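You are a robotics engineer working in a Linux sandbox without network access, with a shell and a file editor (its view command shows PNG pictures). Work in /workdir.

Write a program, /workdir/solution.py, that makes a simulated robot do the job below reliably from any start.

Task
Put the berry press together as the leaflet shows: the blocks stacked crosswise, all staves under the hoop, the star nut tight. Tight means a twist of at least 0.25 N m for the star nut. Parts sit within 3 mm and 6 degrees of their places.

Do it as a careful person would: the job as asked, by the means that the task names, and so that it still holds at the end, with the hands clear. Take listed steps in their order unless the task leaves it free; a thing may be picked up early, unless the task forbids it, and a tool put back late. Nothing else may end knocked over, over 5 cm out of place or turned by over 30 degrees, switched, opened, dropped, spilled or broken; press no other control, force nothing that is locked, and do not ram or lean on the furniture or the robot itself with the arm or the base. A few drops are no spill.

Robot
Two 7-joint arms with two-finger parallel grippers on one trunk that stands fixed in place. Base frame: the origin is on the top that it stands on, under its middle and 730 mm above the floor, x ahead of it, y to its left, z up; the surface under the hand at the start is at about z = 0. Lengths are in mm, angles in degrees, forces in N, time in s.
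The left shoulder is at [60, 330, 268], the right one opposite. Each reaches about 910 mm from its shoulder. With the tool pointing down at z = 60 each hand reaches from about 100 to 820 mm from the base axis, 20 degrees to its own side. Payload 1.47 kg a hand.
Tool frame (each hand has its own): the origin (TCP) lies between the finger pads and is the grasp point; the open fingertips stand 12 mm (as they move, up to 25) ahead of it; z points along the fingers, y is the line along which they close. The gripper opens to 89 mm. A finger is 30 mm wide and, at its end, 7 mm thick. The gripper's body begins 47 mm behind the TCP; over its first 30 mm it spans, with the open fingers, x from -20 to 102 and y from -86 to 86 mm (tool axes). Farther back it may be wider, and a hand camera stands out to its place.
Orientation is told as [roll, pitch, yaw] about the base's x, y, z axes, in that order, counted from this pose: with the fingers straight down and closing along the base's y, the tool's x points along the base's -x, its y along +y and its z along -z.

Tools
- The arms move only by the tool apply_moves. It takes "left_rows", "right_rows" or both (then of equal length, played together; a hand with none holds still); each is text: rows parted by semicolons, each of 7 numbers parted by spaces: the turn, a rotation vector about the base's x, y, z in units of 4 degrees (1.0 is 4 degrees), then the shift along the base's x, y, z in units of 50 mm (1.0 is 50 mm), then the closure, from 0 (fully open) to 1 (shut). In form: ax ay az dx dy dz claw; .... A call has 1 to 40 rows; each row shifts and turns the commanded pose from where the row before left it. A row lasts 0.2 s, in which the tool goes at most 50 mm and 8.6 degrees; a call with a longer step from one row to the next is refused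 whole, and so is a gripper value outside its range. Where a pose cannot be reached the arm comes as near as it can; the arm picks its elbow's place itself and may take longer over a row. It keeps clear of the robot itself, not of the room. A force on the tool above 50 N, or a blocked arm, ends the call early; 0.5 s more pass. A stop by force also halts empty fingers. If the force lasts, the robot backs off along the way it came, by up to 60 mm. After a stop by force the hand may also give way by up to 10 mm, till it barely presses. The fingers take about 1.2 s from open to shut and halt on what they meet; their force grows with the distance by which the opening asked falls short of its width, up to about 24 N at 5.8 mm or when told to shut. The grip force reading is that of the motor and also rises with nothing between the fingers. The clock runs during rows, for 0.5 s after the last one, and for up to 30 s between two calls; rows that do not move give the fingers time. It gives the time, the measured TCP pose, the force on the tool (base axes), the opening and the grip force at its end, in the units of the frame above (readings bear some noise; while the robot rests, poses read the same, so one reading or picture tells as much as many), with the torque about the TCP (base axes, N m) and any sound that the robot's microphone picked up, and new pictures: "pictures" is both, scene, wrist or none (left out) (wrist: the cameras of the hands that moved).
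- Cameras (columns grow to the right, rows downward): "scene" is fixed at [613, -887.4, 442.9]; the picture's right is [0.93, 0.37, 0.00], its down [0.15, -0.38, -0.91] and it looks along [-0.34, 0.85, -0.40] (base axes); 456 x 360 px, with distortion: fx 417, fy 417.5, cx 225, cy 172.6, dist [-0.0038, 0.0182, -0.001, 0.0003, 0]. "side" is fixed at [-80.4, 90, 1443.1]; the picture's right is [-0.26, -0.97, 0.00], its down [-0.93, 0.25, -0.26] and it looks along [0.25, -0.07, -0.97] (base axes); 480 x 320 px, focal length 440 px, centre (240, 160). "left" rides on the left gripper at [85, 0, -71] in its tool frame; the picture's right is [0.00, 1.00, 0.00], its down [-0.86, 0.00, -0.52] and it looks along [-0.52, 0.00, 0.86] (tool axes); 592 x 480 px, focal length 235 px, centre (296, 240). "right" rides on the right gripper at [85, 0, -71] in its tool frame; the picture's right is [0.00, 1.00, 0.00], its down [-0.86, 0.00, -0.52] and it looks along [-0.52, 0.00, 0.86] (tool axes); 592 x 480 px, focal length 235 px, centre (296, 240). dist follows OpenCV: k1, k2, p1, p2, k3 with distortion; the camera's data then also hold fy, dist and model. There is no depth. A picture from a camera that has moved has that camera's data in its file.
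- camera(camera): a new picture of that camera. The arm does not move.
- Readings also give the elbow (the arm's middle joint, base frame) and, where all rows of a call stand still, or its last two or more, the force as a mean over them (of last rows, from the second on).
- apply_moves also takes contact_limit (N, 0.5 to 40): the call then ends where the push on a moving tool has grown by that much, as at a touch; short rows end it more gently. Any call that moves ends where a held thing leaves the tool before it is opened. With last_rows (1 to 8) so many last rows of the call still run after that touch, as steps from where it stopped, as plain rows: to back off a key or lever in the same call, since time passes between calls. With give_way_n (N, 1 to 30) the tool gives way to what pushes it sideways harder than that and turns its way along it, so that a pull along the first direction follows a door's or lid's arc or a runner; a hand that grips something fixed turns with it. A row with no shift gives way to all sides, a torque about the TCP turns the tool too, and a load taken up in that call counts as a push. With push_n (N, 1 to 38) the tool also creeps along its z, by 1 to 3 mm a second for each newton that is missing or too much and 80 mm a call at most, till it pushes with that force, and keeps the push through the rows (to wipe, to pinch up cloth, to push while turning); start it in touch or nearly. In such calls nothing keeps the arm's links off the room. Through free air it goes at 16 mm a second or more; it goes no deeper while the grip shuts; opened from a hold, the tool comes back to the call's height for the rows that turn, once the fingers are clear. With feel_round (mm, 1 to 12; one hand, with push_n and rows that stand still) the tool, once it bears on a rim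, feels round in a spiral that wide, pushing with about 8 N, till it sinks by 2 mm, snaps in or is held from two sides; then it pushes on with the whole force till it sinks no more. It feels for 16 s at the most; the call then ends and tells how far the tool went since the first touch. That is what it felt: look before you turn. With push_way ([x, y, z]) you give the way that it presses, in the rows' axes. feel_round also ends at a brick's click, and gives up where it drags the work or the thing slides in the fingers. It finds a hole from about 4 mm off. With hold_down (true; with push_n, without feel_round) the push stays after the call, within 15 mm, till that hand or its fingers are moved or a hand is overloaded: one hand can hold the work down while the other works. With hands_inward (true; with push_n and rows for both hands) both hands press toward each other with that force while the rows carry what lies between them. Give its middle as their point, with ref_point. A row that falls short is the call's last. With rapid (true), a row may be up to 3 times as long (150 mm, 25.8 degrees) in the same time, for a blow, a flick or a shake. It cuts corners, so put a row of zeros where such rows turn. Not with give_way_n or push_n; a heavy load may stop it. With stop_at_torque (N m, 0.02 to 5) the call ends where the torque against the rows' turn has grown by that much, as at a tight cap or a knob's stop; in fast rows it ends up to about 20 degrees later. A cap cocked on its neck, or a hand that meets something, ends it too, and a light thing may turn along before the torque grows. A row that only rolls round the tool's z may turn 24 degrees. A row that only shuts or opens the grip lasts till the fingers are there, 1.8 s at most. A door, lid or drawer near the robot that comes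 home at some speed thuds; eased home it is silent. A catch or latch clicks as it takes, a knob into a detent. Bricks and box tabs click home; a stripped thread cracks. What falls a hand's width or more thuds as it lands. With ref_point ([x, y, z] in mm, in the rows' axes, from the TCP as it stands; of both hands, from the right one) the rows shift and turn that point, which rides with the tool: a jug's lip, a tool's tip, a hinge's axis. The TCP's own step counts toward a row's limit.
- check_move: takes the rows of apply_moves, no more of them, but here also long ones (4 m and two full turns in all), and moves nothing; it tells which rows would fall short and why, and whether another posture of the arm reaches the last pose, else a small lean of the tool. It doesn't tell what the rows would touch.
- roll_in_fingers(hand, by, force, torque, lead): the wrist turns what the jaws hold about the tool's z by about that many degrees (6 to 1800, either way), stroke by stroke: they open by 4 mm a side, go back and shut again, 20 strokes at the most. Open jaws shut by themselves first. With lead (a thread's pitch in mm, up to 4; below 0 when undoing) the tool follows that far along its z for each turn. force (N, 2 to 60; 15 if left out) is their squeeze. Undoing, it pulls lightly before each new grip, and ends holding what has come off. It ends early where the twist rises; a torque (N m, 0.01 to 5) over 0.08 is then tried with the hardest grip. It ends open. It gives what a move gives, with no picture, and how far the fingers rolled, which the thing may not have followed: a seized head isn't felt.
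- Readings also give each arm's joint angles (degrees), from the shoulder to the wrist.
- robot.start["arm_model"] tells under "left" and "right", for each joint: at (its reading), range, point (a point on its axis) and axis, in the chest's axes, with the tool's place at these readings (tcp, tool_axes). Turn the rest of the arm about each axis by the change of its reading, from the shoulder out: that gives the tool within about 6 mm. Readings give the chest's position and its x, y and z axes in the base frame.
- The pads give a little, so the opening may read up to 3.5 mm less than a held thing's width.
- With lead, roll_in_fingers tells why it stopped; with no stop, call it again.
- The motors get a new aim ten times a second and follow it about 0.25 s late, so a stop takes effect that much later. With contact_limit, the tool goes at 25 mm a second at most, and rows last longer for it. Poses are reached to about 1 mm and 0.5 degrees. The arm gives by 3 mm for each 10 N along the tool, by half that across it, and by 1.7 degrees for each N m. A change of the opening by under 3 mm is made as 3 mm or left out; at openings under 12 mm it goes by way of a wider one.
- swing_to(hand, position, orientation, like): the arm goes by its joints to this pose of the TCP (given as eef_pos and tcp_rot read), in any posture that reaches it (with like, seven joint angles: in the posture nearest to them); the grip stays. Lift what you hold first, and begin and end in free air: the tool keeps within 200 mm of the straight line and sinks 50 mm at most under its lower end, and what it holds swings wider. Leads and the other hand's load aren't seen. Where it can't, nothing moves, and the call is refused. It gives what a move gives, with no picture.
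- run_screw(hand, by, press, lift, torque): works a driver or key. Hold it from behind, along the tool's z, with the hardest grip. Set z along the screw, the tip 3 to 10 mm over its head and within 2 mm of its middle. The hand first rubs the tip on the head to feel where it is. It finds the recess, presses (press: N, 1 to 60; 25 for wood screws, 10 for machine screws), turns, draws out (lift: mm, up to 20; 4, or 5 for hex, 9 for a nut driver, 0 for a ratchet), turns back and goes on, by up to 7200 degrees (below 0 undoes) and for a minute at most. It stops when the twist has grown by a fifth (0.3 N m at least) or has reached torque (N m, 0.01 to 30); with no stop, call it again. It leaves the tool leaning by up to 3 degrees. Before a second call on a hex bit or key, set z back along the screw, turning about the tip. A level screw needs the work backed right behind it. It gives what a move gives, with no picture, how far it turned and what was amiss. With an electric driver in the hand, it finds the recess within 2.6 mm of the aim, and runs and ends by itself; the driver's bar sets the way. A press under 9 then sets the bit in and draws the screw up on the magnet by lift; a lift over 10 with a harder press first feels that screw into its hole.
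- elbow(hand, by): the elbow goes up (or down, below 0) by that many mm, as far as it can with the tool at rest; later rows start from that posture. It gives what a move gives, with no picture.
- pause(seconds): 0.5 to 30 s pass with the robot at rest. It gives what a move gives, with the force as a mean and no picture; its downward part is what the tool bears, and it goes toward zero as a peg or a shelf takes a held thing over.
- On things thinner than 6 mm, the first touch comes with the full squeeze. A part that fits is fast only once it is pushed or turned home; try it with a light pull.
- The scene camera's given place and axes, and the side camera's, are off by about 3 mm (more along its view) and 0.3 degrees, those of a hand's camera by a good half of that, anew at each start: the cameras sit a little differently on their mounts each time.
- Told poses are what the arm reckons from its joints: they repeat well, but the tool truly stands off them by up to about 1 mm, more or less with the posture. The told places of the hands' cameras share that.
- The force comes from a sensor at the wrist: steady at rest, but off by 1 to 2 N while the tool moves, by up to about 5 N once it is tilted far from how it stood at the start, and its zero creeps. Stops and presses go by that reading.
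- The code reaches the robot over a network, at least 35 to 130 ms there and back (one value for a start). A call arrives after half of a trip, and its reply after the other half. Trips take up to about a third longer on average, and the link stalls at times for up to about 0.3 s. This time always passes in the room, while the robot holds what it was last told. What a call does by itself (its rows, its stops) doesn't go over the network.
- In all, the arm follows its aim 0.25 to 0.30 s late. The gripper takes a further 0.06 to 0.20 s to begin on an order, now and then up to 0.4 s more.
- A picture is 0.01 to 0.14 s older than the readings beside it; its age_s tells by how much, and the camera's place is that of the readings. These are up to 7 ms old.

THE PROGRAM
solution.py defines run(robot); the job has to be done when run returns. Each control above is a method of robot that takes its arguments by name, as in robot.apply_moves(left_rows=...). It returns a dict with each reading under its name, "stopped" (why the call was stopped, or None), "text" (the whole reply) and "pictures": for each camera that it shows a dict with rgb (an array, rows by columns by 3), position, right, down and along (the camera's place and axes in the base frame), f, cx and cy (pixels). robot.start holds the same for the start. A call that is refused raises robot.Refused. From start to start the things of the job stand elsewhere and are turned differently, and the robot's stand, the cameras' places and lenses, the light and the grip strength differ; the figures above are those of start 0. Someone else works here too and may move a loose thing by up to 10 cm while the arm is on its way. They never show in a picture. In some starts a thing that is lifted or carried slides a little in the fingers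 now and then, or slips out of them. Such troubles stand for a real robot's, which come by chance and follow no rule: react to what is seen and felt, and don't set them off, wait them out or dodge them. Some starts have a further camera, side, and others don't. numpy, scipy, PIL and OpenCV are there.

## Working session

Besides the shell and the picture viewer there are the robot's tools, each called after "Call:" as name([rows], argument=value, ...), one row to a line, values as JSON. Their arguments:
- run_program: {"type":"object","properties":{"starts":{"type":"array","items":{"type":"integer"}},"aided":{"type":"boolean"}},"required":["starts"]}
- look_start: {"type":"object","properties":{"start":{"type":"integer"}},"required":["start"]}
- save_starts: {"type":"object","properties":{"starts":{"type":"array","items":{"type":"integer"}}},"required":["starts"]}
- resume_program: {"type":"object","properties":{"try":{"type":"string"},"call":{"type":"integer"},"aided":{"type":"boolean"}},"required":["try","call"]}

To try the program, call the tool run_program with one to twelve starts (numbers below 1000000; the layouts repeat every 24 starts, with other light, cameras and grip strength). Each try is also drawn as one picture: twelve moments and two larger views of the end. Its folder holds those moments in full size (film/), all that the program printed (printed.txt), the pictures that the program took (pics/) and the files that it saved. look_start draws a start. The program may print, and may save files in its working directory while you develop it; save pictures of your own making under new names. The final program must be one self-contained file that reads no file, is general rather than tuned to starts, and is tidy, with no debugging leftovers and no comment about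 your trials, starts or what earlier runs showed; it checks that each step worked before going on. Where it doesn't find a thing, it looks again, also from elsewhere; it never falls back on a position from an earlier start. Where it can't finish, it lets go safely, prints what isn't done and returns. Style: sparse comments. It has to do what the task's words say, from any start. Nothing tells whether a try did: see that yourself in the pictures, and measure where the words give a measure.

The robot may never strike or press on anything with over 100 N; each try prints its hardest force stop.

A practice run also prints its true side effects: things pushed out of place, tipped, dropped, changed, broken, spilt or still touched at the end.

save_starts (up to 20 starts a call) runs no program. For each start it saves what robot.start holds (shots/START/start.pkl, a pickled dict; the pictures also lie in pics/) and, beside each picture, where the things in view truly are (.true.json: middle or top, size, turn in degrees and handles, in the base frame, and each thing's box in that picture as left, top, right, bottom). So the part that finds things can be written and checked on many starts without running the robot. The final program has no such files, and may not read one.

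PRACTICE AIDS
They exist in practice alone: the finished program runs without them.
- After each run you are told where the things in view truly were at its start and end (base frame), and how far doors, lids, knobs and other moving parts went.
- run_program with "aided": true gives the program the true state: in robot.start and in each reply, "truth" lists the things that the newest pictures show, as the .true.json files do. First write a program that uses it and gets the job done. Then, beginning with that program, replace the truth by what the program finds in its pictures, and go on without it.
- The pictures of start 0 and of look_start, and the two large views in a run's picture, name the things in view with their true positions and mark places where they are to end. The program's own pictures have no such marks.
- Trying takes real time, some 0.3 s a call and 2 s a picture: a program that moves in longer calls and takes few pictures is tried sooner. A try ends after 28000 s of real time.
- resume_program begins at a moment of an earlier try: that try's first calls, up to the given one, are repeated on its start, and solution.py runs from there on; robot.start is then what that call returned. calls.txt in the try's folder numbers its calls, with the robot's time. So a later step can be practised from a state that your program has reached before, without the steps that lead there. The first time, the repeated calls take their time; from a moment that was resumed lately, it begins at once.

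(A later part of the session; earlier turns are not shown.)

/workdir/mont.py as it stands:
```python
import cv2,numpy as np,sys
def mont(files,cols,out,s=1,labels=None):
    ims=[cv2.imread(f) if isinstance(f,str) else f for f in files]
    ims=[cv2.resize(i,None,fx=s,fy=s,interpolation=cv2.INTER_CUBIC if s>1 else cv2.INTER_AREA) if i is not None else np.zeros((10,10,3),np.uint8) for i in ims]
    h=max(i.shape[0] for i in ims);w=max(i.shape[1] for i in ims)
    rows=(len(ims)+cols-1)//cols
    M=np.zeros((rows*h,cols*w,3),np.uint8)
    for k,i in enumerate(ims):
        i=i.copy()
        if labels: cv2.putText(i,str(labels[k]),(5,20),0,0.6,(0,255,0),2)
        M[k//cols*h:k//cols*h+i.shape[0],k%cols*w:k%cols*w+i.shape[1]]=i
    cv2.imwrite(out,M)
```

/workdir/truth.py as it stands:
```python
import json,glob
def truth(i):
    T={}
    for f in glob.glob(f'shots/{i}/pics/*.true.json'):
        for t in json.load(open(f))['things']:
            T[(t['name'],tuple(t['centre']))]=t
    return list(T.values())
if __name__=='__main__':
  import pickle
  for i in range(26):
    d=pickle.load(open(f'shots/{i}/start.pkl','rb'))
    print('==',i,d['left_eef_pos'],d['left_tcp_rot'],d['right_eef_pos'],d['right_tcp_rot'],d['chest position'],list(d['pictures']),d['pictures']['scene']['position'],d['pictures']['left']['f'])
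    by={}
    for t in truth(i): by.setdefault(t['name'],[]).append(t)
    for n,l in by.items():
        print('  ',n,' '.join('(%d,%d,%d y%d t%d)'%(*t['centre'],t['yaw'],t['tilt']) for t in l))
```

View /workdir/v/a.png

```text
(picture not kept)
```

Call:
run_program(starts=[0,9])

```text
start 0: the program ran to its end; ended at 62 s after 24 calls; force stops 0; side effects: none; picture: runs/007_start0/film.png
truly, at the start (base frame, mm): round strainer middle [360.0, 110.0, 18.0], turned -90.0 degrees; half pressing plate middle [391.0, 260.0, 16.0], turned -90.0 degrees; half pressing plate middle [287.0, 314.0, 16.0], turned -15.0 degrees; press block middle [190.0, 344.0, 21.0], turned 106.0 degrees; press block middle [154.0, 72.0, 18.0], turned -163.0 degrees; press block middle [152.0, -274.0, 18.0], turned -5.0 degrees; press block middle [158.0, -414.0, 18.0], turned 37.0 degrees; red thrust disc middle [377.0, -260.0, 13.0], turned 7.0 degrees; basket stave middle [553.0, 81.0, 10.0], turned -94.0 degrees; basket stave middle [466.0, 19.0, 58.0], turned -119.0 degrees; basket stave middle [537.0, 248.0, 50.0], turned 159.0 degrees; basket stave middle [542.0, 160.0, 50.0], turned 17.0 degrees; basket stave middle [434.0, 364.0, 50.0], turned 122.0 degrees; basket stave middle [504.0, -102.0, 58.0], turned 34.0 degrees; basket stave middle [482.0, -152.0, 58.0], turned -26.0 degrees; basket stave middle [548.0, -265.0, 6.0], turned -26.0 degrees
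truly, at the end (base frame, mm): round strainer middle [360.0, 110.0, 18.0], turned -90.0 degrees; half pressing plate middle [391.0, 260.0, 16.0], turned -90.0 degrees; half pressing plate middle [287.0, 314.0, 16.0], turned -15.0 degrees; press block middle [190.0, 344.0, 21.0], turned 106.0 degrees; press block middle [154.0, 72.0, 18.0], turned -163.0 degrees; press block middle [152.0, -274.0, 18.0], turned -5.0 degrees; press block middle [158.0, -414.0, 18.0], turned 37.0 degrees; red thrust disc middle [377.0, -260.0, 13.0], turned 7.0 degrees; basket stave middle [553.0, 81.0, 10.0], turned -94.0 degrees; basket stave middle [466.0, 19.0, 58.0], turned -119.0 degrees; basket stave middle [537.0, 248.0, 50.0], turned 159.0 degrees; basket stave middle [542.0, 160.0, 50.0], turned 17.0 degrees; basket stave middle [434.0, 364.0, 50.0], turned 122.0 degrees; basket stave middle [504.0, -102.0, 58.0], turned 34.0 degrees; basket stave middle [482.0, -152.0, 58.0], turned -26.0 degrees; basket stave middle [548.0, -265.0, 6.0], turned -26.0 degrees
short left press [332.4, -67.9, 179.8]
short left press [332.2, -67.7, 179.7]

start 9: the program ran to its end; ended at 65 s after 24 calls; force stops 0; side effects: none; picture: runs/007_start9/film.png
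truly, at the start (base frame, mm): round strainer middle [310.0, 260.0, 18.0], turned -90.0 degrees; half pressing plate middle [341.0, 410.0, 16.0], turned -90.0 degrees; half pressing plate middle [226.0, 481.0, 16.0], turned -153.0 degrees; press block middle [109.0, 431.0, 18.0], turned -122.0 degrees; press block middle [99.0, 213.0, 17.0], turned 38.0 degrees; press block middle [163.0, -196.0, 21.0], turned -1.0 degrees; press block middle [1.0, -216.0, 13.0], turned -116.0 degrees; red thrust disc middle [320.0, -80.0, 13.0], turned 160.0 degrees; basket stave middle [480.0, 287.0, 50.0], turned -106.0 degrees; basket stave middle [393.0, 244.0, 58.0], turned -95.0 degrees; basket stave middle [452.0, 373.0, 58.0], turned 120.0 degrees; basket stave middle [328.0, 513.0, 50.0], turned 80.0 degrees; basket stave middle [382.0, 512.0, 50.0], turned 10.0 degrees; basket stave middle [457.0, 85.0, 58.0], turned -22.0 degrees; basket stave middle [428.0, 41.0, 58.0], turned 135.0 degrees; basket stave middle [420.0, -193.0, 58.0], turned -90.0 degrees
truly, at the end (base frame, mm): round strainer middle [310.0, 260.0, 18.0], turned -90.0 degrees; half pressing plate middle [341.0, 410.0, 16.0], turned -90.0 degrees; half pressing plate middle [226.0, 481.0, 16.0], turned -153.0 degrees; press block middle [109.0, 431.0, 18.0], turned -122.0 degrees; press block middle [99.0, 213.0, 17.0], turned 38.0 degrees; press block middle [163.0, -196.0, 21.0], turned -1.0 degrees; press block middle [1.0, -216.0, 13.0], turned -116.0 degrees; red thrust disc middle [320.0, -80.0, 13.0], turned 160.0 degrees; basket stave middle [480.0, 287.0, 50.0], turned -106.0 degrees; basket stave middle [393.0, 244.0, 58.0], turned -95.0 degrees; basket stave middle [452.0, 373.0,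 58.0], turned 120.0 degrees; basket stave middle [328.0, 513.0, 50.0], turned 80.0 degrees; basket stave middle [382.0, 512.0, 50.0], turned 10.0 degrees; basket stave middle [457.0, 85.0, 58.0], turned -22.0 degrees; basket stave middle [428.0, 41.0, 58.0], turned 135.0 degrees; basket stave middle [420.0, -193.0, 58.0], turned -90.0 degrees
```

```bash
cd /workdir; ls -la data
```

```text
total 49992
drwxr-xr-x 2 agent agent     4096 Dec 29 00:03 .
drwxr-xr-x 9 agent agent     4096 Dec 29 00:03 ..
-rw-r--r-- 1 agent agent 25590068 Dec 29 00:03 0.pkl
-rw-r--r-- 1 agent agent 25590068 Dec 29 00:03 9.pkl
```

Call:
run_program(starts=[1,2,3,4,5,6,7,8,10,11,12])

```text
start 1: the program ran to its end; ended at 63 s after 24 calls; force stops 0; side effects: none; picture: runs/008_start1/film.png
truly, at the start (base frame, mm): round strainer middle [337.0, 94.0, 18.0], turned -85.0 degrees; half pressing plate middle [391.0, 260.0, 16.0], turned -90.0 degrees; half pressing plate middle [302.0, 281.0, 16.0], turned 80.0 degrees; press block middle [215.0, 315.0, 21.0], turned -61.0 degrees; press block middle [194.0, 94.0, 21.0], turned 124.0 degrees; press block middle [94.0, -155.0, 13.0], turned -152.0 degrees; press block middle [220.0, -395.0, 21.0], turned -90.0 degrees; red thrust disc middle [390.0, -245.0, 13.0], turned -90.0 degrees; basket stave middle [494.0, -51.0, 58.0], turned 4.0 degrees; basket stave middle [557.0, 112.0, 10.0], turned 114.0 degrees; basket stave middle [569.0, 165.0, 16.0], turned -179.0 degrees; basket stave middle [542.0, 208.0, 50.0], turned 178.0 degrees; basket stave middle [540.0, 348.0, 50.0], turned 7.0 degrees; basket stave middle [470.0, -235.0, 58.0], turned -90.0 degrees; basket stave middle [464.0, -182.0, 58.0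], turned 119.0 degrees; basket stave middle [508.0, -369.0, 58.0], turned 46.0 degrees
truly, at the end (base frame, mm): round strainer middle [337.0, 94.0, 18.0], turned -85.0 degrees; half pressing plate middle [391.0, 260.0, 16.0], turned -90.0 degrees; half pressing plate middle [302.0, 281.0, 16.0], turned 80.0 degrees; press block middle [215.0, 315.0, 21.0], turned -61.0 degrees; press block middle [194.0, 94.0, 21.0], turned 124.0 degrees; press block middle [94.0, -155.0, 13.0], turned -152.0 degrees; press block middle [220.0, -395.0, 21.0], turned -90.0 degrees; red thrust disc middle [390.0, -245.0, 13.0], turned -90.0 degrees; basket stave middle [494.0, -51.0, 58.0], turned 4.0 degrees; basket stave middle [557.0, 112.0, 10.0], turned 114.0 degrees; basket stave middle [569.0, 165.0, 16.0], turned -179.0 degrees; basket stave middle [542.0, 208.0, 50.0], turned 178.0 degrees; basket stave middle [540.0, 348.0, 50.0], turned 7.0 degrees; basket stave middle [470.0, -235.0, 58.0], turned -90.0 degrees; basket stave middle [464.0, -182.0, 58.0], turned 119.0 degrees; basket stave middle [508.0, -369.0, 58.0], turned 46.0 degrees
short left press [332.4, -67.8, 179.0]
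short left press [332.2, -67.5, 179.4]

start 2: the program ran to its end; ended at 60 s after 24 calls; force stops 0; side effects: none; picture: runs/008_start2/film.png
truly, at the start (base frame, mm): round strainer middle [348.0, 111.0, 18.0], turned 129.0 degrees; half pressing plate middle [375.0, 271.0, 16.0], turned 90.0 degrees; half pressing plate middle [246.0, 297.0, 16.0], turned -95.0 degrees; press block middle [32.0, 205.0, 13.0], turned -101.0 degrees; press block middle [183.0, 102.0, 21.0], turned 51.0 degrees; press block middle [170.0, -236.0, 19.0], turned 64.0 degrees; press block middle [146.0, -416.0, 17.0], turned 153.0 degrees; red thrust disc middle [501.0, -58.0, 13.0], turned -97.0 degrees; basket stave middle [470.0, 85.0, 58.0], turned -90.0 degrees; basket stave middle [573.0, 93.0, 8.0], turned 93.0 degrees; basket stave middle [500.0, 176.0, 58.0], turned 69.0 degrees; basket stave middle [501.0, 283.0, 58.0], turned 134.0 degrees; basket stave middle [417.0, 356.0, 50.0], turned -16.0 degrees; basket stave middle [560.0, -202.0, 13.0], turned -86.0 degrees; basket stave middle [486.0, 2.0, 58.0], turned 158.0 degrees; basket stave middle [569.0, -342.0, 6.0], turned 96.0 degrees
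truly, at the end (base frame, mm): round strainer middle [348.0, 111.0, 18.0], turned 129.0 degrees; half pressing plate middle [375.0, 271.0, 16.0], turned 90.0 degrees; half pressing plate middle [246.0, 297.0, 16.0], turned -95.0 degrees; press block middle [32.0, 205.0, 13.0], turned -101.0 degrees; press block middle [183.0, 102.0, 21.0], turned 51.0 degrees; press block middle [170.0, -236.0, 19.0], turned 64.0 degrees; press block middle [146.0, -416.0, 17.0], turned 153.0 degrees; red thrust disc middle [501.0, -58.0, 13.0], turned -97.0 degrees; basket stave middle [470.0, 85.0, 58.0], turned -90.0 degrees; basket stave middle [573.0, 93.0, 8.0], turned 93.0 degrees; basket stave middle [500.0, 176.0, 58.0], turned 69.0 degrees; basket stave middle [501.0, 283.0, 58.0], turned 134.0 degrees; basket stave middle [417.0, 356.0, 50.0], turned -16.0 degrees; basket stave middle [560.0, -202.0, 13.0], turned -86.0 degrees; basket stave middle [486.0, 2.0, 58.0], turned 158.0 degrees; basket stave middle [569.0, -342.0, 6.0], turned 96.0 degrees
short left press [332.9, -68.2, 179.2]
short left press [332.9, -68.2, 179.5]

start 3: the program ran to its end; ended at 60 s after 24 calls; force stops 0; side effects: none; picture: runs/008_start3/film.png
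truly, at the start (base frame, mm): round strainer middle [360.0, 110.0, 18.0], turned -90.0 degrees; half pressing plate middle [391.0, 260.0, 16.0], turned -90.0 degrees; half pressing plate middle [291.0, 264.0, 16.0], turned 80.0 degrees; press block middle [48.0, 242.0, 13.0], turned -34.0 degrees; press block middle [154.0, -33.0, 11.0], turned 84.0 degrees; press block middle [150.0, -187.0, 17.0], turned 136.0 degrees; press block middle [159.0, -406.0, 18.0], turned -175.0 degrees; red thrust disc middle [390.0, -245.0, 13.0], turned -90.0 degrees; basket stave middle [506.0, -66.0, 58.0], turned 36.0 degrees; basket stave middle [552.0, 118.0, 6.0], turned -142.0 degrees; basket stave middle [541.0, 239.0, 50.0], turned 11.0 degrees; basket stave middle [538.0, 353.0, 50.0], turned 125.0 degrees; basket stave middle [542.0, 289.0, 50.0], turned 45.0 degrees; basket stave middle [532.0, -130.0, 50.0], turned -88.0 degrees; basket stave middle [519.0, -206.0, 50.0], turned 88.0 degrees; basket stave middle [433.0, -296.0, 58.0], turned -174.0 degrees
truly, at the end (base frame, mm): round strainer middle [360.0, 110.0, 18.0], turned -90.0 degrees; half pressing plate middle [391.0, 260.0, 16.0], turned -90.0 degrees; half pressing plate middle [291.0, 264.0, 16.0], turned 80.0 degrees; press block middle [48.0, 242.0, 13.0], turned -34.0 degrees; press block middle [154.0, -33.0, 11.0], turned 84.0 degrees; press block middle [150.0, -187.0, 17.0], turned 136.0 degrees; press block middle [159.0, -406.0, 18.0], turned -175.0 degrees; red thrust disc middle [390.0, -245.0, 13.0], turned -90.0 degrees; basket stave middle [506.0, -66.0, 58.0], turned 36.0 degrees; basket stave middle [552.0, 118.0, 6.0], turned -142.0 degrees; basket stave middle [541.0, 239.0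, 50.0], turned 11.0 degrees; basket stave middle [538.0, 353.0, 50.0], turned 125.0 degrees; basket stave middle [542.0, 289.0, 50.0], turned 45.0 degrees; basket stave middle [532.0, -130.0, 50.0], turned -88.0 degrees; basket stave middle [519.0, -206.0, 50.0], turned 88.0 degrees; basket stave middle [433.0, -296.0, 58.0], turned -174.0 degrees
short left press [332.8, -68.7, 178.6]
short left press [331.8, -68.2, 178.9]

start 4: the program ran to its end; ended at 63 s after 24 calls; force stops 0; side effects: none; picture: runs/008_start4/film.png
truly, at the start (base frame, mm): round strainer middle [360.0, 110.0, 18.0], turned -90.0 degrees; half pressing plate middle [359.0, 351.0, 15.0], turned -9.0 degrees; half pressing plate middle [239.0, 213.0, 16.0], turned -167.0 degrees; press block middle [223.0, 310.0, 21.0], turned -153.0 degrees; press block middle [153.0, 29.0, 11.0], turned 99.0 degrees; press block middle [156.0, -54.0, 18.0], turned 25.0 degrees; press block middle [137.0, -415.0, 13.0], turned -87.0 degrees; red thrust disc middle [392.0, -262.0, 13.0], turned 156.0 degrees; basket stave middle [509.0, -31.0, 58.0], turned -120.0 degrees; basket stave middle [527.0, 50.0, 50.0], turned 53.0 degrees; basket stave middle [578.0, 292.0, 6.0], turned 81.0 degrees; basket stave middle [576.0, 263.0, 16.0], turned 128.0 degrees; basket stave middle [441.0, 287.0, 58.0], turned 73.0 degrees; basket stave middle [507.0, -233.0, 58.0], turned -32.0 degrees; basket stave middle [499.0, -141.0, 58.0], turned 138.0 degrees; basket stave middle [492.0, -504.0, 50.0], turned 179.0 degrees
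truly, at the end (base frame, mm): round strainer middle [360.0, 110.0, 18.0], turned -90.0 degrees; half pressing plate middle [359.0, 351.0, 15.0], turned -9.0 degrees; half pressing plate middle [239.0, 213.0, 16.0], turned -167.0 degrees; press block middle [153.0, 29.0, 11.0], turned 99.0 degrees; press block middle [156.0, -54.0, 18.0], turned 25.0 degrees; press block middle [137.0, -415.0, 13.0], turned -87.0 degrees; red thrust disc middle [392.0, -262.0, 13.0], turned 156.0 degrees; basket stave middle [509.0, -31.0, 58.0], turned -120.0 degrees; basket stave middle [527.0, 50.0, 50.0], turned 53.0 degrees; basket stave middle [578.0, 292.0, 6.0], turned 81.0 degrees; basket stave middle [576.0, 263.0, 16.0], turned 128.0 degrees; basket stave middle [441.0, 287.0, 58.0], turned 73.0 degrees; basket stave middle [507.0, -233.0, 58.0], turned -32.0 degrees; basket stave middle [499.0, -141.0, 58.0], turned 138.0 degrees; basket stave middle [492.0, -504.0, 50.0], turned 179.0 degrees; basket stave middle [505.0, -320.0, 58.0], turned 131.0 degrees
short left press [332.0, -68.3, 179.0]
short left press [332.0, -68.2, 179.5]

start 5: the program ran to its end; ended at 60 s after 24 calls; force stops 0; side effects: none; picture: runs/008_start5/film.png
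truly, at the start (base frame, mm): round strainer middle [338.0, 114.0, 18.0], turned -61.0 degrees; half pressing plate middle [400.0, 353.0, 15.0], turned -41.0 degrees; half pressing plate middle [306.0, 260.0, 16.0], turned -90.0 degrees; press block middle [207.0, 294.0, 21.0], turned -64.0 degrees; press block middle [100.0, 91.0, 13.0], turned 12.0 degrees; press block middle [166.0, -235.0, 19.0], turned -167.0 degrees; press block middle [220.0, -395.0, 21.0], turned -90.0 degrees; red thrust disc middle [390.0, -245.0, 13.0], turned -90.0 degrees; basket stave middle [536.0, -134.0, 50.0], turned -74.0 degrees; basket stave middle [479.0, -64.0, 58.0], turned -157.0 degrees; basket stave middle [533.0, 149.0, 50.0], turned 82.0 degrees; basket stave middle [430.0, 243.0, 58.0], turned 46.0 degrees; basket stave middle [574.0, 228.0, 16.0], turned -2.0 degrees; basket stave middle [529.0, -195.0, 50.0], turned -135.0 degrees; basket stave middle [470.0, -289.0, 58.0], turned -90.0 degrees; basket stave middle [470.0, -343.0, 58.0], turned -90.0 degrees
truly, at the end (base frame, mm): round strainer middle [338.0, 114.0, 18.0], turned -61.0 degrees; half pressing plate middle [400.0, 353.0, 15.0], turned -41.0 degrees; half pressing plate middle [306.0, 260.0, 16.0], turned -90.0 degrees; press block middle [207.0, 294.0, 21.0], turned -64.0 degrees; press block middle [100.0, 91.0, 13.0], turned 12.0 degrees; press block middle [166.0, -235.0, 19.0], turned -167.0 degrees; press block middle [220.0, -395.0, 21.0], turned -90.0 degrees; red thrust disc middle [390.0, -245.0, 13.0], turned -90.0 degrees; basket stave middle [536.0, -134.0, 50.0], turned -74.0 degrees; basket stave middle [479.0, -64.0, 58.0], turned -157.0 degrees; basket stave middle [533.0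, 149.0, 50.0], turned 82.0 degrees; basket stave middle [430.0, 243.0, 58.0], turned 46.0 degrees; basket stave middle [574.0, 228.0, 16.0], turned -2.0 degrees; basket stave middle [529.0, -195.0, 50.0], turned -135.0 degrees; basket stave middle [470.0, -289.0, 58.0], turned -90.0 degrees; basket stave middle [470.0, -343.0, 58.0], turned -90.0 degrees
short left press [333.2, -67.8, 179.8]
short left press [333.2, -67.8, 179.6]

start 6: the program ran to its end; ended at 62 s after 24 calls; force stops 0; side effects: none; picture: runs/008_start6/film.png
truly, at the start (base frame, mm): round strainer middle [360.0, 210.0, 18.0], turned -90.0 degrees; half pressing plate middle [393.0, 419.0, 16.0], turned 92.0 degrees; half pressing plate middle [306.0, 360.0, 16.0], turned -90.0 degrees; press block middle [189.0, 398.0, 21.0], turned -67.0 degrees; press block middle [148.0, -58.0, 11.0], turned 113.0 degrees; press block middle [82.0, -163.0, 13.0], turned -126.0 degrees; press block middle [172.0, -275.0, 19.0], turned 63.0 degrees; red thrust disc middle [366.0, -155.0, 13.0], turned -180.0 degrees; basket stave middle [566.0, 199.0, 16.0], turned 106.0 degrees; basket stave middle [498.0, 133.0, 58.0], turned 24.0 degrees; basket stave middle [335.0, 465.0, 50.0], turned 58.0 degrees; basket stave middle [574.0, 450.0, 6.0], turned -84.0 degrees; basket stave middle [580.0, 328.0, 6.0], turned 53.0 degrees; basket stave middle [492.0, -28.0, 58.0], turned -143.0 degrees; basket stave middle [562.0, -84.0, 45.0], turned -26.0 degrees; basket stave middle [577.0, -403.0, 6.0], turned 52.0 degrees
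truly, at the end (base frame, mm): round strainer middle [360.0, 210.0, 18.0], turned -90.0 degrees; half pressing plate middle [393.0, 419.0, 16.0], turned 92.0 degrees; half pressing plate middle [306.0, 360.0, 16.0], turned -90.0 degrees; press block middle [189.0, 398.0, 21.0], turned -67.0 degrees; press block middle [148.0, -58.0, 11.0], turned 113.0 degrees; press block middle [82.0, -163.0, 13.0], turned -126.0 degrees; press block middle [172.0, -275.0, 19.0], turned 63.0 degrees; red thrust disc middle [366.0, -155.0, 13.0], turned -180.0 degrees; basket stave middle [566.0, 199.0, 16.0], turned 106.0 degrees; basket stave middle [498.0, 133.0, 58.0], turned 24.0 degrees; basket stave middle [335.0, 465.0, 50.0], turned 58.0 degrees; basket stave middle [574.0, 450.0, 6.0], turned -84.0 degrees; basket stave middle [580.0, 328.0, 6.0], turned 53.0 degrees; basket stave middle [492.0, -28.0, 58.0], turned -143.0 degrees; basket stave middle [562.0, -84.0, 45.0], turned -26.0 degrees; basket stave middle [577.0, -403.0, 6.0], turned 52.0 degrees
short left press [330.8, 31.7, 179.0]
short left press [330.1, 32.0, 180.1]

start 7: the program ran to its end; ended at 61 s after 24 calls; force stops 0; side effects: none; picture: runs/008_start7/film.png
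truly, at the start (base frame, mm): round strainer middle [360.0, 110.0, 18.0], turned -90.0 degrees; half pressing plate middle [389.0, 347.0, 16.0], turned 2.0 degrees; half pressing plate middle [281.0, 264.0, 16.0], turned -83.0 degrees; press block middle [111.0, 167.0, 13.0], turned -161.0 degrees; press block middle [151.0, 82.0, 17.0], turned -51.0 degrees; press block middle [110.0, -179.0, 13.0], turned -132.0 degrees; press block middle [201.0, -419.0, 21.0], turned 171.0 degrees; red thrust disc middle [390.0, -245.0, 13.0], turned -90.0 degrees; basket stave middle [465.0, -26.0, 58.0], turned -126.0 degrees; basket stave middle [494.0, 32.0, 58.0], turned -145.0 degrees; basket stave middle [507.0, 194.0, 58.0], turned 76.0 degrees; basket stave middle [506.0, 282.0, 58.0], turned 104.0 degrees; basket stave middle [391.0, 230.0, 58.0], turned -91.0 degrees; basket stave middle [472.0, -68.0, 58.0], turned 173.0 degrees; basket stave middle [558.0, -104.0, 22.0], turned 91.0 degrees; basket stave middle [509.0, -377.0, 58.0], turned -106.0 degrees
truly, at the end (base frame, mm): round strainer middle [360.0, 110.0, 18.0], turned -90.0 degrees; half pressing plate middle [389.0, 347.0, 16.0], turned 2.0 degrees; half pressing plate middle [281.0, 264.0, 16.0], turned -83.0 degrees; press block middle [111.0, 167.0, 13.0], turned -161.0 degrees; press block middle [151.0, 82.0, 17.0], turned -51.0 degrees; press block middle [110.0, -179.0, 13.0], turned -132.0 degrees; press block middle [201.0, -419.0, 21.0], turned 171.0 degrees; red thrust disc middle [390.0, -245.0, 13.0], turned -90.0 degrees; basket stave middle [465.0, -26.0, 58.0], turned -126.0 degrees; basket stave middle [494.0, 32.0, 58.0], turned -145.0 degrees; basket stave middle [507.0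, 194.0, 58.0], turned 76.0 degrees; basket stave middle [506.0, 282.0, 58.0], turned 104.0 degrees; basket stave middle [391.0, 230.0, 58.0], turned -91.0 degrees; basket stave middle [472.0, -68.0, 58.0], turned 173.0 degrees; basket stave middle [558.0, -104.0, 22.0], turned 91.0 degrees; basket stave middle [509.0, -377.0, 58.0], turned -106.0 degrees
short left press [332.6, -68.5, 178.8]
short left press [332.4, -68.0, 179.1]

start 8: the program ran to its end; ended at 63 s after 24 calls; force stops 0; side effects: none; picture: runs/008_start8/film.png
truly, at the start (base frame, mm): round strainer middle [337.0, 209.0, 18.0], turned -76.0 degrees; half pressing plate middle [421.0, 338.0, 16.0], turned 89.0 degrees; half pressing plate middle [309.0, 428.0, 16.0], turned 45.0 degrees; press block middle [186.0, 368.0, 21.0], turned 139.0 degrees; press block middle [54.0, 124.0, 13.0], turned -14.0 degrees; press block middle [145.0, 63.0, 11.0], turned -111.0 degrees; press block middle [172.0, -299.0, 19.0], turned 56.0 degrees; red thrust disc middle [381.0, -138.0, 13.0], turned 49.0 degrees; basket stave middle [470.0, 62.0, 58.0], turned 121.0 degrees; basket stave middle [484.0, 2.0, 58.0], turned -36.0 degrees; basket stave middle [545.0, 385.0, 50.0], turned 44.0 degrees; basket stave middle [399.0, 430.0, 58.0], turned 10.0 degrees; basket stave middle [543.0, 294.0, 50.0], turned 165.0 degrees; basket stave middle [543.0, -39.0, 11.0], turned -90.0 degrees; basket stave middle [532.0, -161.0, 50.0], turned -59.0 degrees; basket stave middle [470.0, -243.0, 58.0], turned -90.0 degrees
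truly, at the end (base frame, mm): round strainer middle [337.0, 209.0, 18.0], turned -76.0 degrees; half pressing plate middle [421.0, 338.0, 16.0], turned 89.0 degrees; half pressing plate middle [309.0, 428.0, 16.0], turned 45.0 degrees; press block middle [186.0, 368.0, 21.0], turned 139.0 degrees; press block middle [54.0, 124.0, 13.0], turned -14.0 degrees; press block middle [145.0, 63.0, 11.0], turned -111.0 degrees; press block middle [172.0, -299.0, 19.0], turned 56.0 degrees; red thrust disc middle [381.0, -138.0, 13.0], turned 49.0 degrees; basket stave middle [470.0, 62.0, 58.0], turned 121.0 degrees; basket stave middle [484.0, 2.0, 58.0], turned -36.0 degrees; basket stave middle [399.0, 430.0, 58.0], turned 10.0 degrees; basket stave middle [543.0, 294.0, 50.0], turned 165.0 degrees; basket stave middle [543.0, -39.0, 11.0], turned -90.0 degrees; basket stave middle [532.0, -161.0, 50.0], turned -59.0 degrees; basket stave middle [470.0, -243.0, 58.0], turned -90.0 degrees; basket stave middle [519.0, -398.0, 50.0], turned 73.0 degrees
short left press [331.6, 31.9, 179.2]
short left press [330.9, 32.4, 179.1]

start 10: the program ran to its end; ended at 59 s after 24 calls; force stops 0; side effects: none; picture: runs/008_start10/film.png
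truly, at the start (base frame, mm): round strainer middle [286.0, 174.0, 18.0], turned 6.0 degrees; half pressing plate middle [341.0, 310.0, 16.0], turned -90.0 degrees; half pressing plate middle [232.0, 359.0, 16.0], turned 76.0 degrees; press block middle [147.0, 258.0, 21.0], turned 24.0 degrees; press block middle [98.0, 50.0, 17.0], turned 12.0 degrees; press block middle [92.0, -75.0, 11.0], turned 119.0 degrees; press block middle [-28.0, -240.0, 13.0], turned 139.0 degrees; red thrust disc middle [340.0, -195.0, 13.0], turned -90.0 degrees; basket stave middle [424.0, 84.0, 58.0], turned 173.0 degrees; basket stave middle [373.0, 140.0, 58.0], turned 31.0 degrees; basket stave middle [476.0, 408.0, 50.0], turned -91.0 degrees; basket stave middle [493.0, 275.0, 50.0], turned -118.0 degrees; basket stave middle [477.0, 360.0, 50.0], turned 35.0 degrees; basket stave middle [508.0, -178.0, 27.0], turned -99.0 degrees; basket stave middle [441.0, -113.0, 58.0], turned 112.0 degrees; basket stave middle [532.0, -364.0, 6.0], turned 74.0 degrees
truly, at the end (base frame, mm): round strainer middle [286.0, 174.0, 18.0], turned 6.0 degrees; half pressing plate middle [341.0, 310.0, 16.0], turned -90.0 degrees; half pressing plate middle [232.0, 359.0, 16.0], turned 76.0 degrees; press block middle [147.0, 258.0, 21.0], turned 24.0 degrees; press block middle [98.0, 50.0, 17.0], turned 12.0 degrees; press block middle [92.0, -75.0, 11.0], turned 119.0 degrees; press block middle [-28.0, -240.0, 13.0], turned 139.0 degrees; red thrust disc middle [340.0, -195.0, 13.0], turned -90.0 degrees; basket stave middle [424.0, 84.0, 58.0], turned 173.0 degrees; basket stave middle [373.0, 140.0, 58.0], turned 31.0 degrees; basket stave middle [476.0, 408.0, 50.0], turned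 -91.0 degrees; basket stave middle [493.0, 275.0, 50.0], turned -118.0 degrees; basket stave middle [477.0, 360.0, 50.0], turned 35.0 degrees; basket stave middle [508.0, -178.0, 27.0], turned -99.0 degrees; basket stave middle [441.0, -113.0, 58.0], turned 112.0 degrees; basket stave middle [532.0, -364.0, 6.0], turned 74.0 degrees
short left press [284.1, -22.7, 177.4]
short left press [282.1, -22.6, 179.0]

start 11: the program ran to its end; ended at 61 s after 24 calls; force stops 0; side effects: none; picture: runs/008_start11/film.png
truly, at the start (base frame, mm): round strainer middle [360.0, 110.0, 18.0], turned -90.0 degrees; half pressing plate middle [388.0, 231.0, 16.0], turned 3.0 degrees; half pressing plate middle [297.0, 318.0, 16.0], turned 175.0 degrees; press block middle [130.0, 218.0, 13.0], turned -119.0 degrees; press block middle [163.0, 43.0, 19.0], turned -149.0 degrees; press block middle [200.0, -211.0, 21.0], turned -158.0 degrees; press block middle [191.0, -396.0, 21.0], turned -21.0 degrees; red thrust disc middle [379.0, -272.0, 13.0], turned -101.0 degrees; basket stave middle [533.0, 26.0, 50.0], turned -110.0 degrees; basket stave middle [470.0, 139.0, 58.0], turned -90.0 degrees; basket stave middle [542.0, 235.0, 50.0], turned -173.0 degrees; basket stave middle [536.0, 340.0, 50.0], turned -118.0 degrees; basket stave middle [534.0, 187.0, 50.0], turned 74.0 degrees; basket stave middle [493.0, -48.0, 58.0], turned -145.0 degrees; basket stave middle [561.0, -264.0, 11.0], turned -84.0 degrees; basket stave middle [470.0, -343.0, 58.0], turned -90.0 degrees
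truly, at the end (base frame, mm): round strainer middle [360.0, 110.0, 18.0], turned -90.0 degrees; half pressing plate middle [388.0, 231.0, 16.0], turned 3.0 degrees; half pressing plate middle [297.0, 318.0, 16.0], turned 175.0 degrees; press block middle [130.0, 218.0, 13.0], turned -119.0 degrees; press block middle [163.0, 43.0, 19.0], turned -149.0 degrees; press block middle [200.0, -211.0, 21.0], turned -158.0 degrees; press block middle [191.0, -396.0, 21.0], turned -21.0 degrees; red thrust disc middle [379.0, -272.0, 13.0], turned -101.0 degrees; basket stave middle [533.0, 26.0, 50.0], turned -110.0 degrees; basket stave middle [470.0, 139.0, 58.0], turned -90.0 degrees; basket stave middle [542.0, 235.0, 50.0], turned -173.0 degrees; basket stave middle [536.0, 340.0, 50.0], turned -118.0 degrees; basket stave middle [534.0, 187.0, 50.0], turned 74.0 degrees; basket stave middle [493.0, -48.0, 58.0], turned -145.0 degrees; basket stave middle [561.0, -264.0, 11.0], turned -84.0 degrees; basket stave middle [470.0, -343.0, 58.0], turned -90.0 degrees
short left press [332.3, -68.4, 179.4]
short left press [333.0, -67.2, 178.4]

start 12: the program ran to its end; ended at 60 s after 24 calls; force stops 0; side effects: none; picture: runs/008_start12/film.png
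truly, at the start (base frame, mm): round strainer middle [360.0, 110.0, 18.0], turned -90.0 degrees; half pressing plate middle [391.0, 260.0, 16.0], turned -90.0 degrees; half pressing plate middle [306.0, 260.0, 16.0], turned -90.0 degrees; press block middle [67.0, 195.0, 13.0], turned -15.0 degrees; press block middle [182.0, 105.0, 21.0], turned -62.0 degrees; press block middle [120.0, -158.0, 13.0], turned -155.0 degrees; press block middle [249.0, -309.0, 21.0], turned -173.0 degrees; red thrust disc middle [390.0, -245.0, 13.0], turned -90.0 degrees; basket stave middle [506.0, 133.0, 58.0], turned -80.0 degrees; basket stave middle [561.0, 7.0, 14.0], turned 94.0 degrees; basket stave middle [470.0, 193.0, 58.0], turned -90.0 degrees; basket stave middle [506.0, 315.0, 58.0], turned -158.0 degrees; basket stave middle [543.0, 255.0, 50.0], turned 115.0 degrees; basket stave middle [459.0, -53.0, 58.0], turned -95.0 degrees; basket stave middle [501.0, -136.0, 58.0], turned 100.0 degrees; basket stave middle [470.0, -343.0, 58.0], turned -90.0 degrees
truly, at the end (base frame, mm): round strainer middle [360.0, 110.0, 18.0], turned -90.0 degrees; half pressing plate middle [391.0, 260.0, 16.0], turned -90.0 degrees; half pressing plate middle [306.0, 260.0, 16.0], turned -90.0 degrees; press block middle [67.0, 195.0, 13.0], turned -15.0 degrees; press block middle [182.0, 105.0, 21.0], turned -62.0 degrees; press block middle [120.0, -158.0, 13.0], turned -155.0 degrees; press block middle [249.0, -309.0, 21.0], turned -173.0 degrees; red thrust disc middle [390.0, -245.0, 13.0], turned -90.0 degrees; basket stave middle [506.0, 133.0, 58.0], turned -80.0 degrees; basket stave middle [561.0, 7.0, 14.0], turned 94.0 degrees; basket stave middle [470.0, 193.0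, 58.0], turned -90.0 degrees; basket stave middle [506.0, 315.0, 58.0], turned -158.0 degrees; basket stave middle [543.0, 255.0, 50.0], turned 115.0 degrees; basket stave middle [459.0, -53.0, 58.0], turned -95.0 degrees; basket stave middle [501.0, -136.0, 58.0], turned 100.0 degrees; basket stave middle [470.0, -343.0, 58.0], turned -90.0 degrees
short left press [332.3, -67.6, 179.7]
short left press [331.8, -67.3, 179.7]
```

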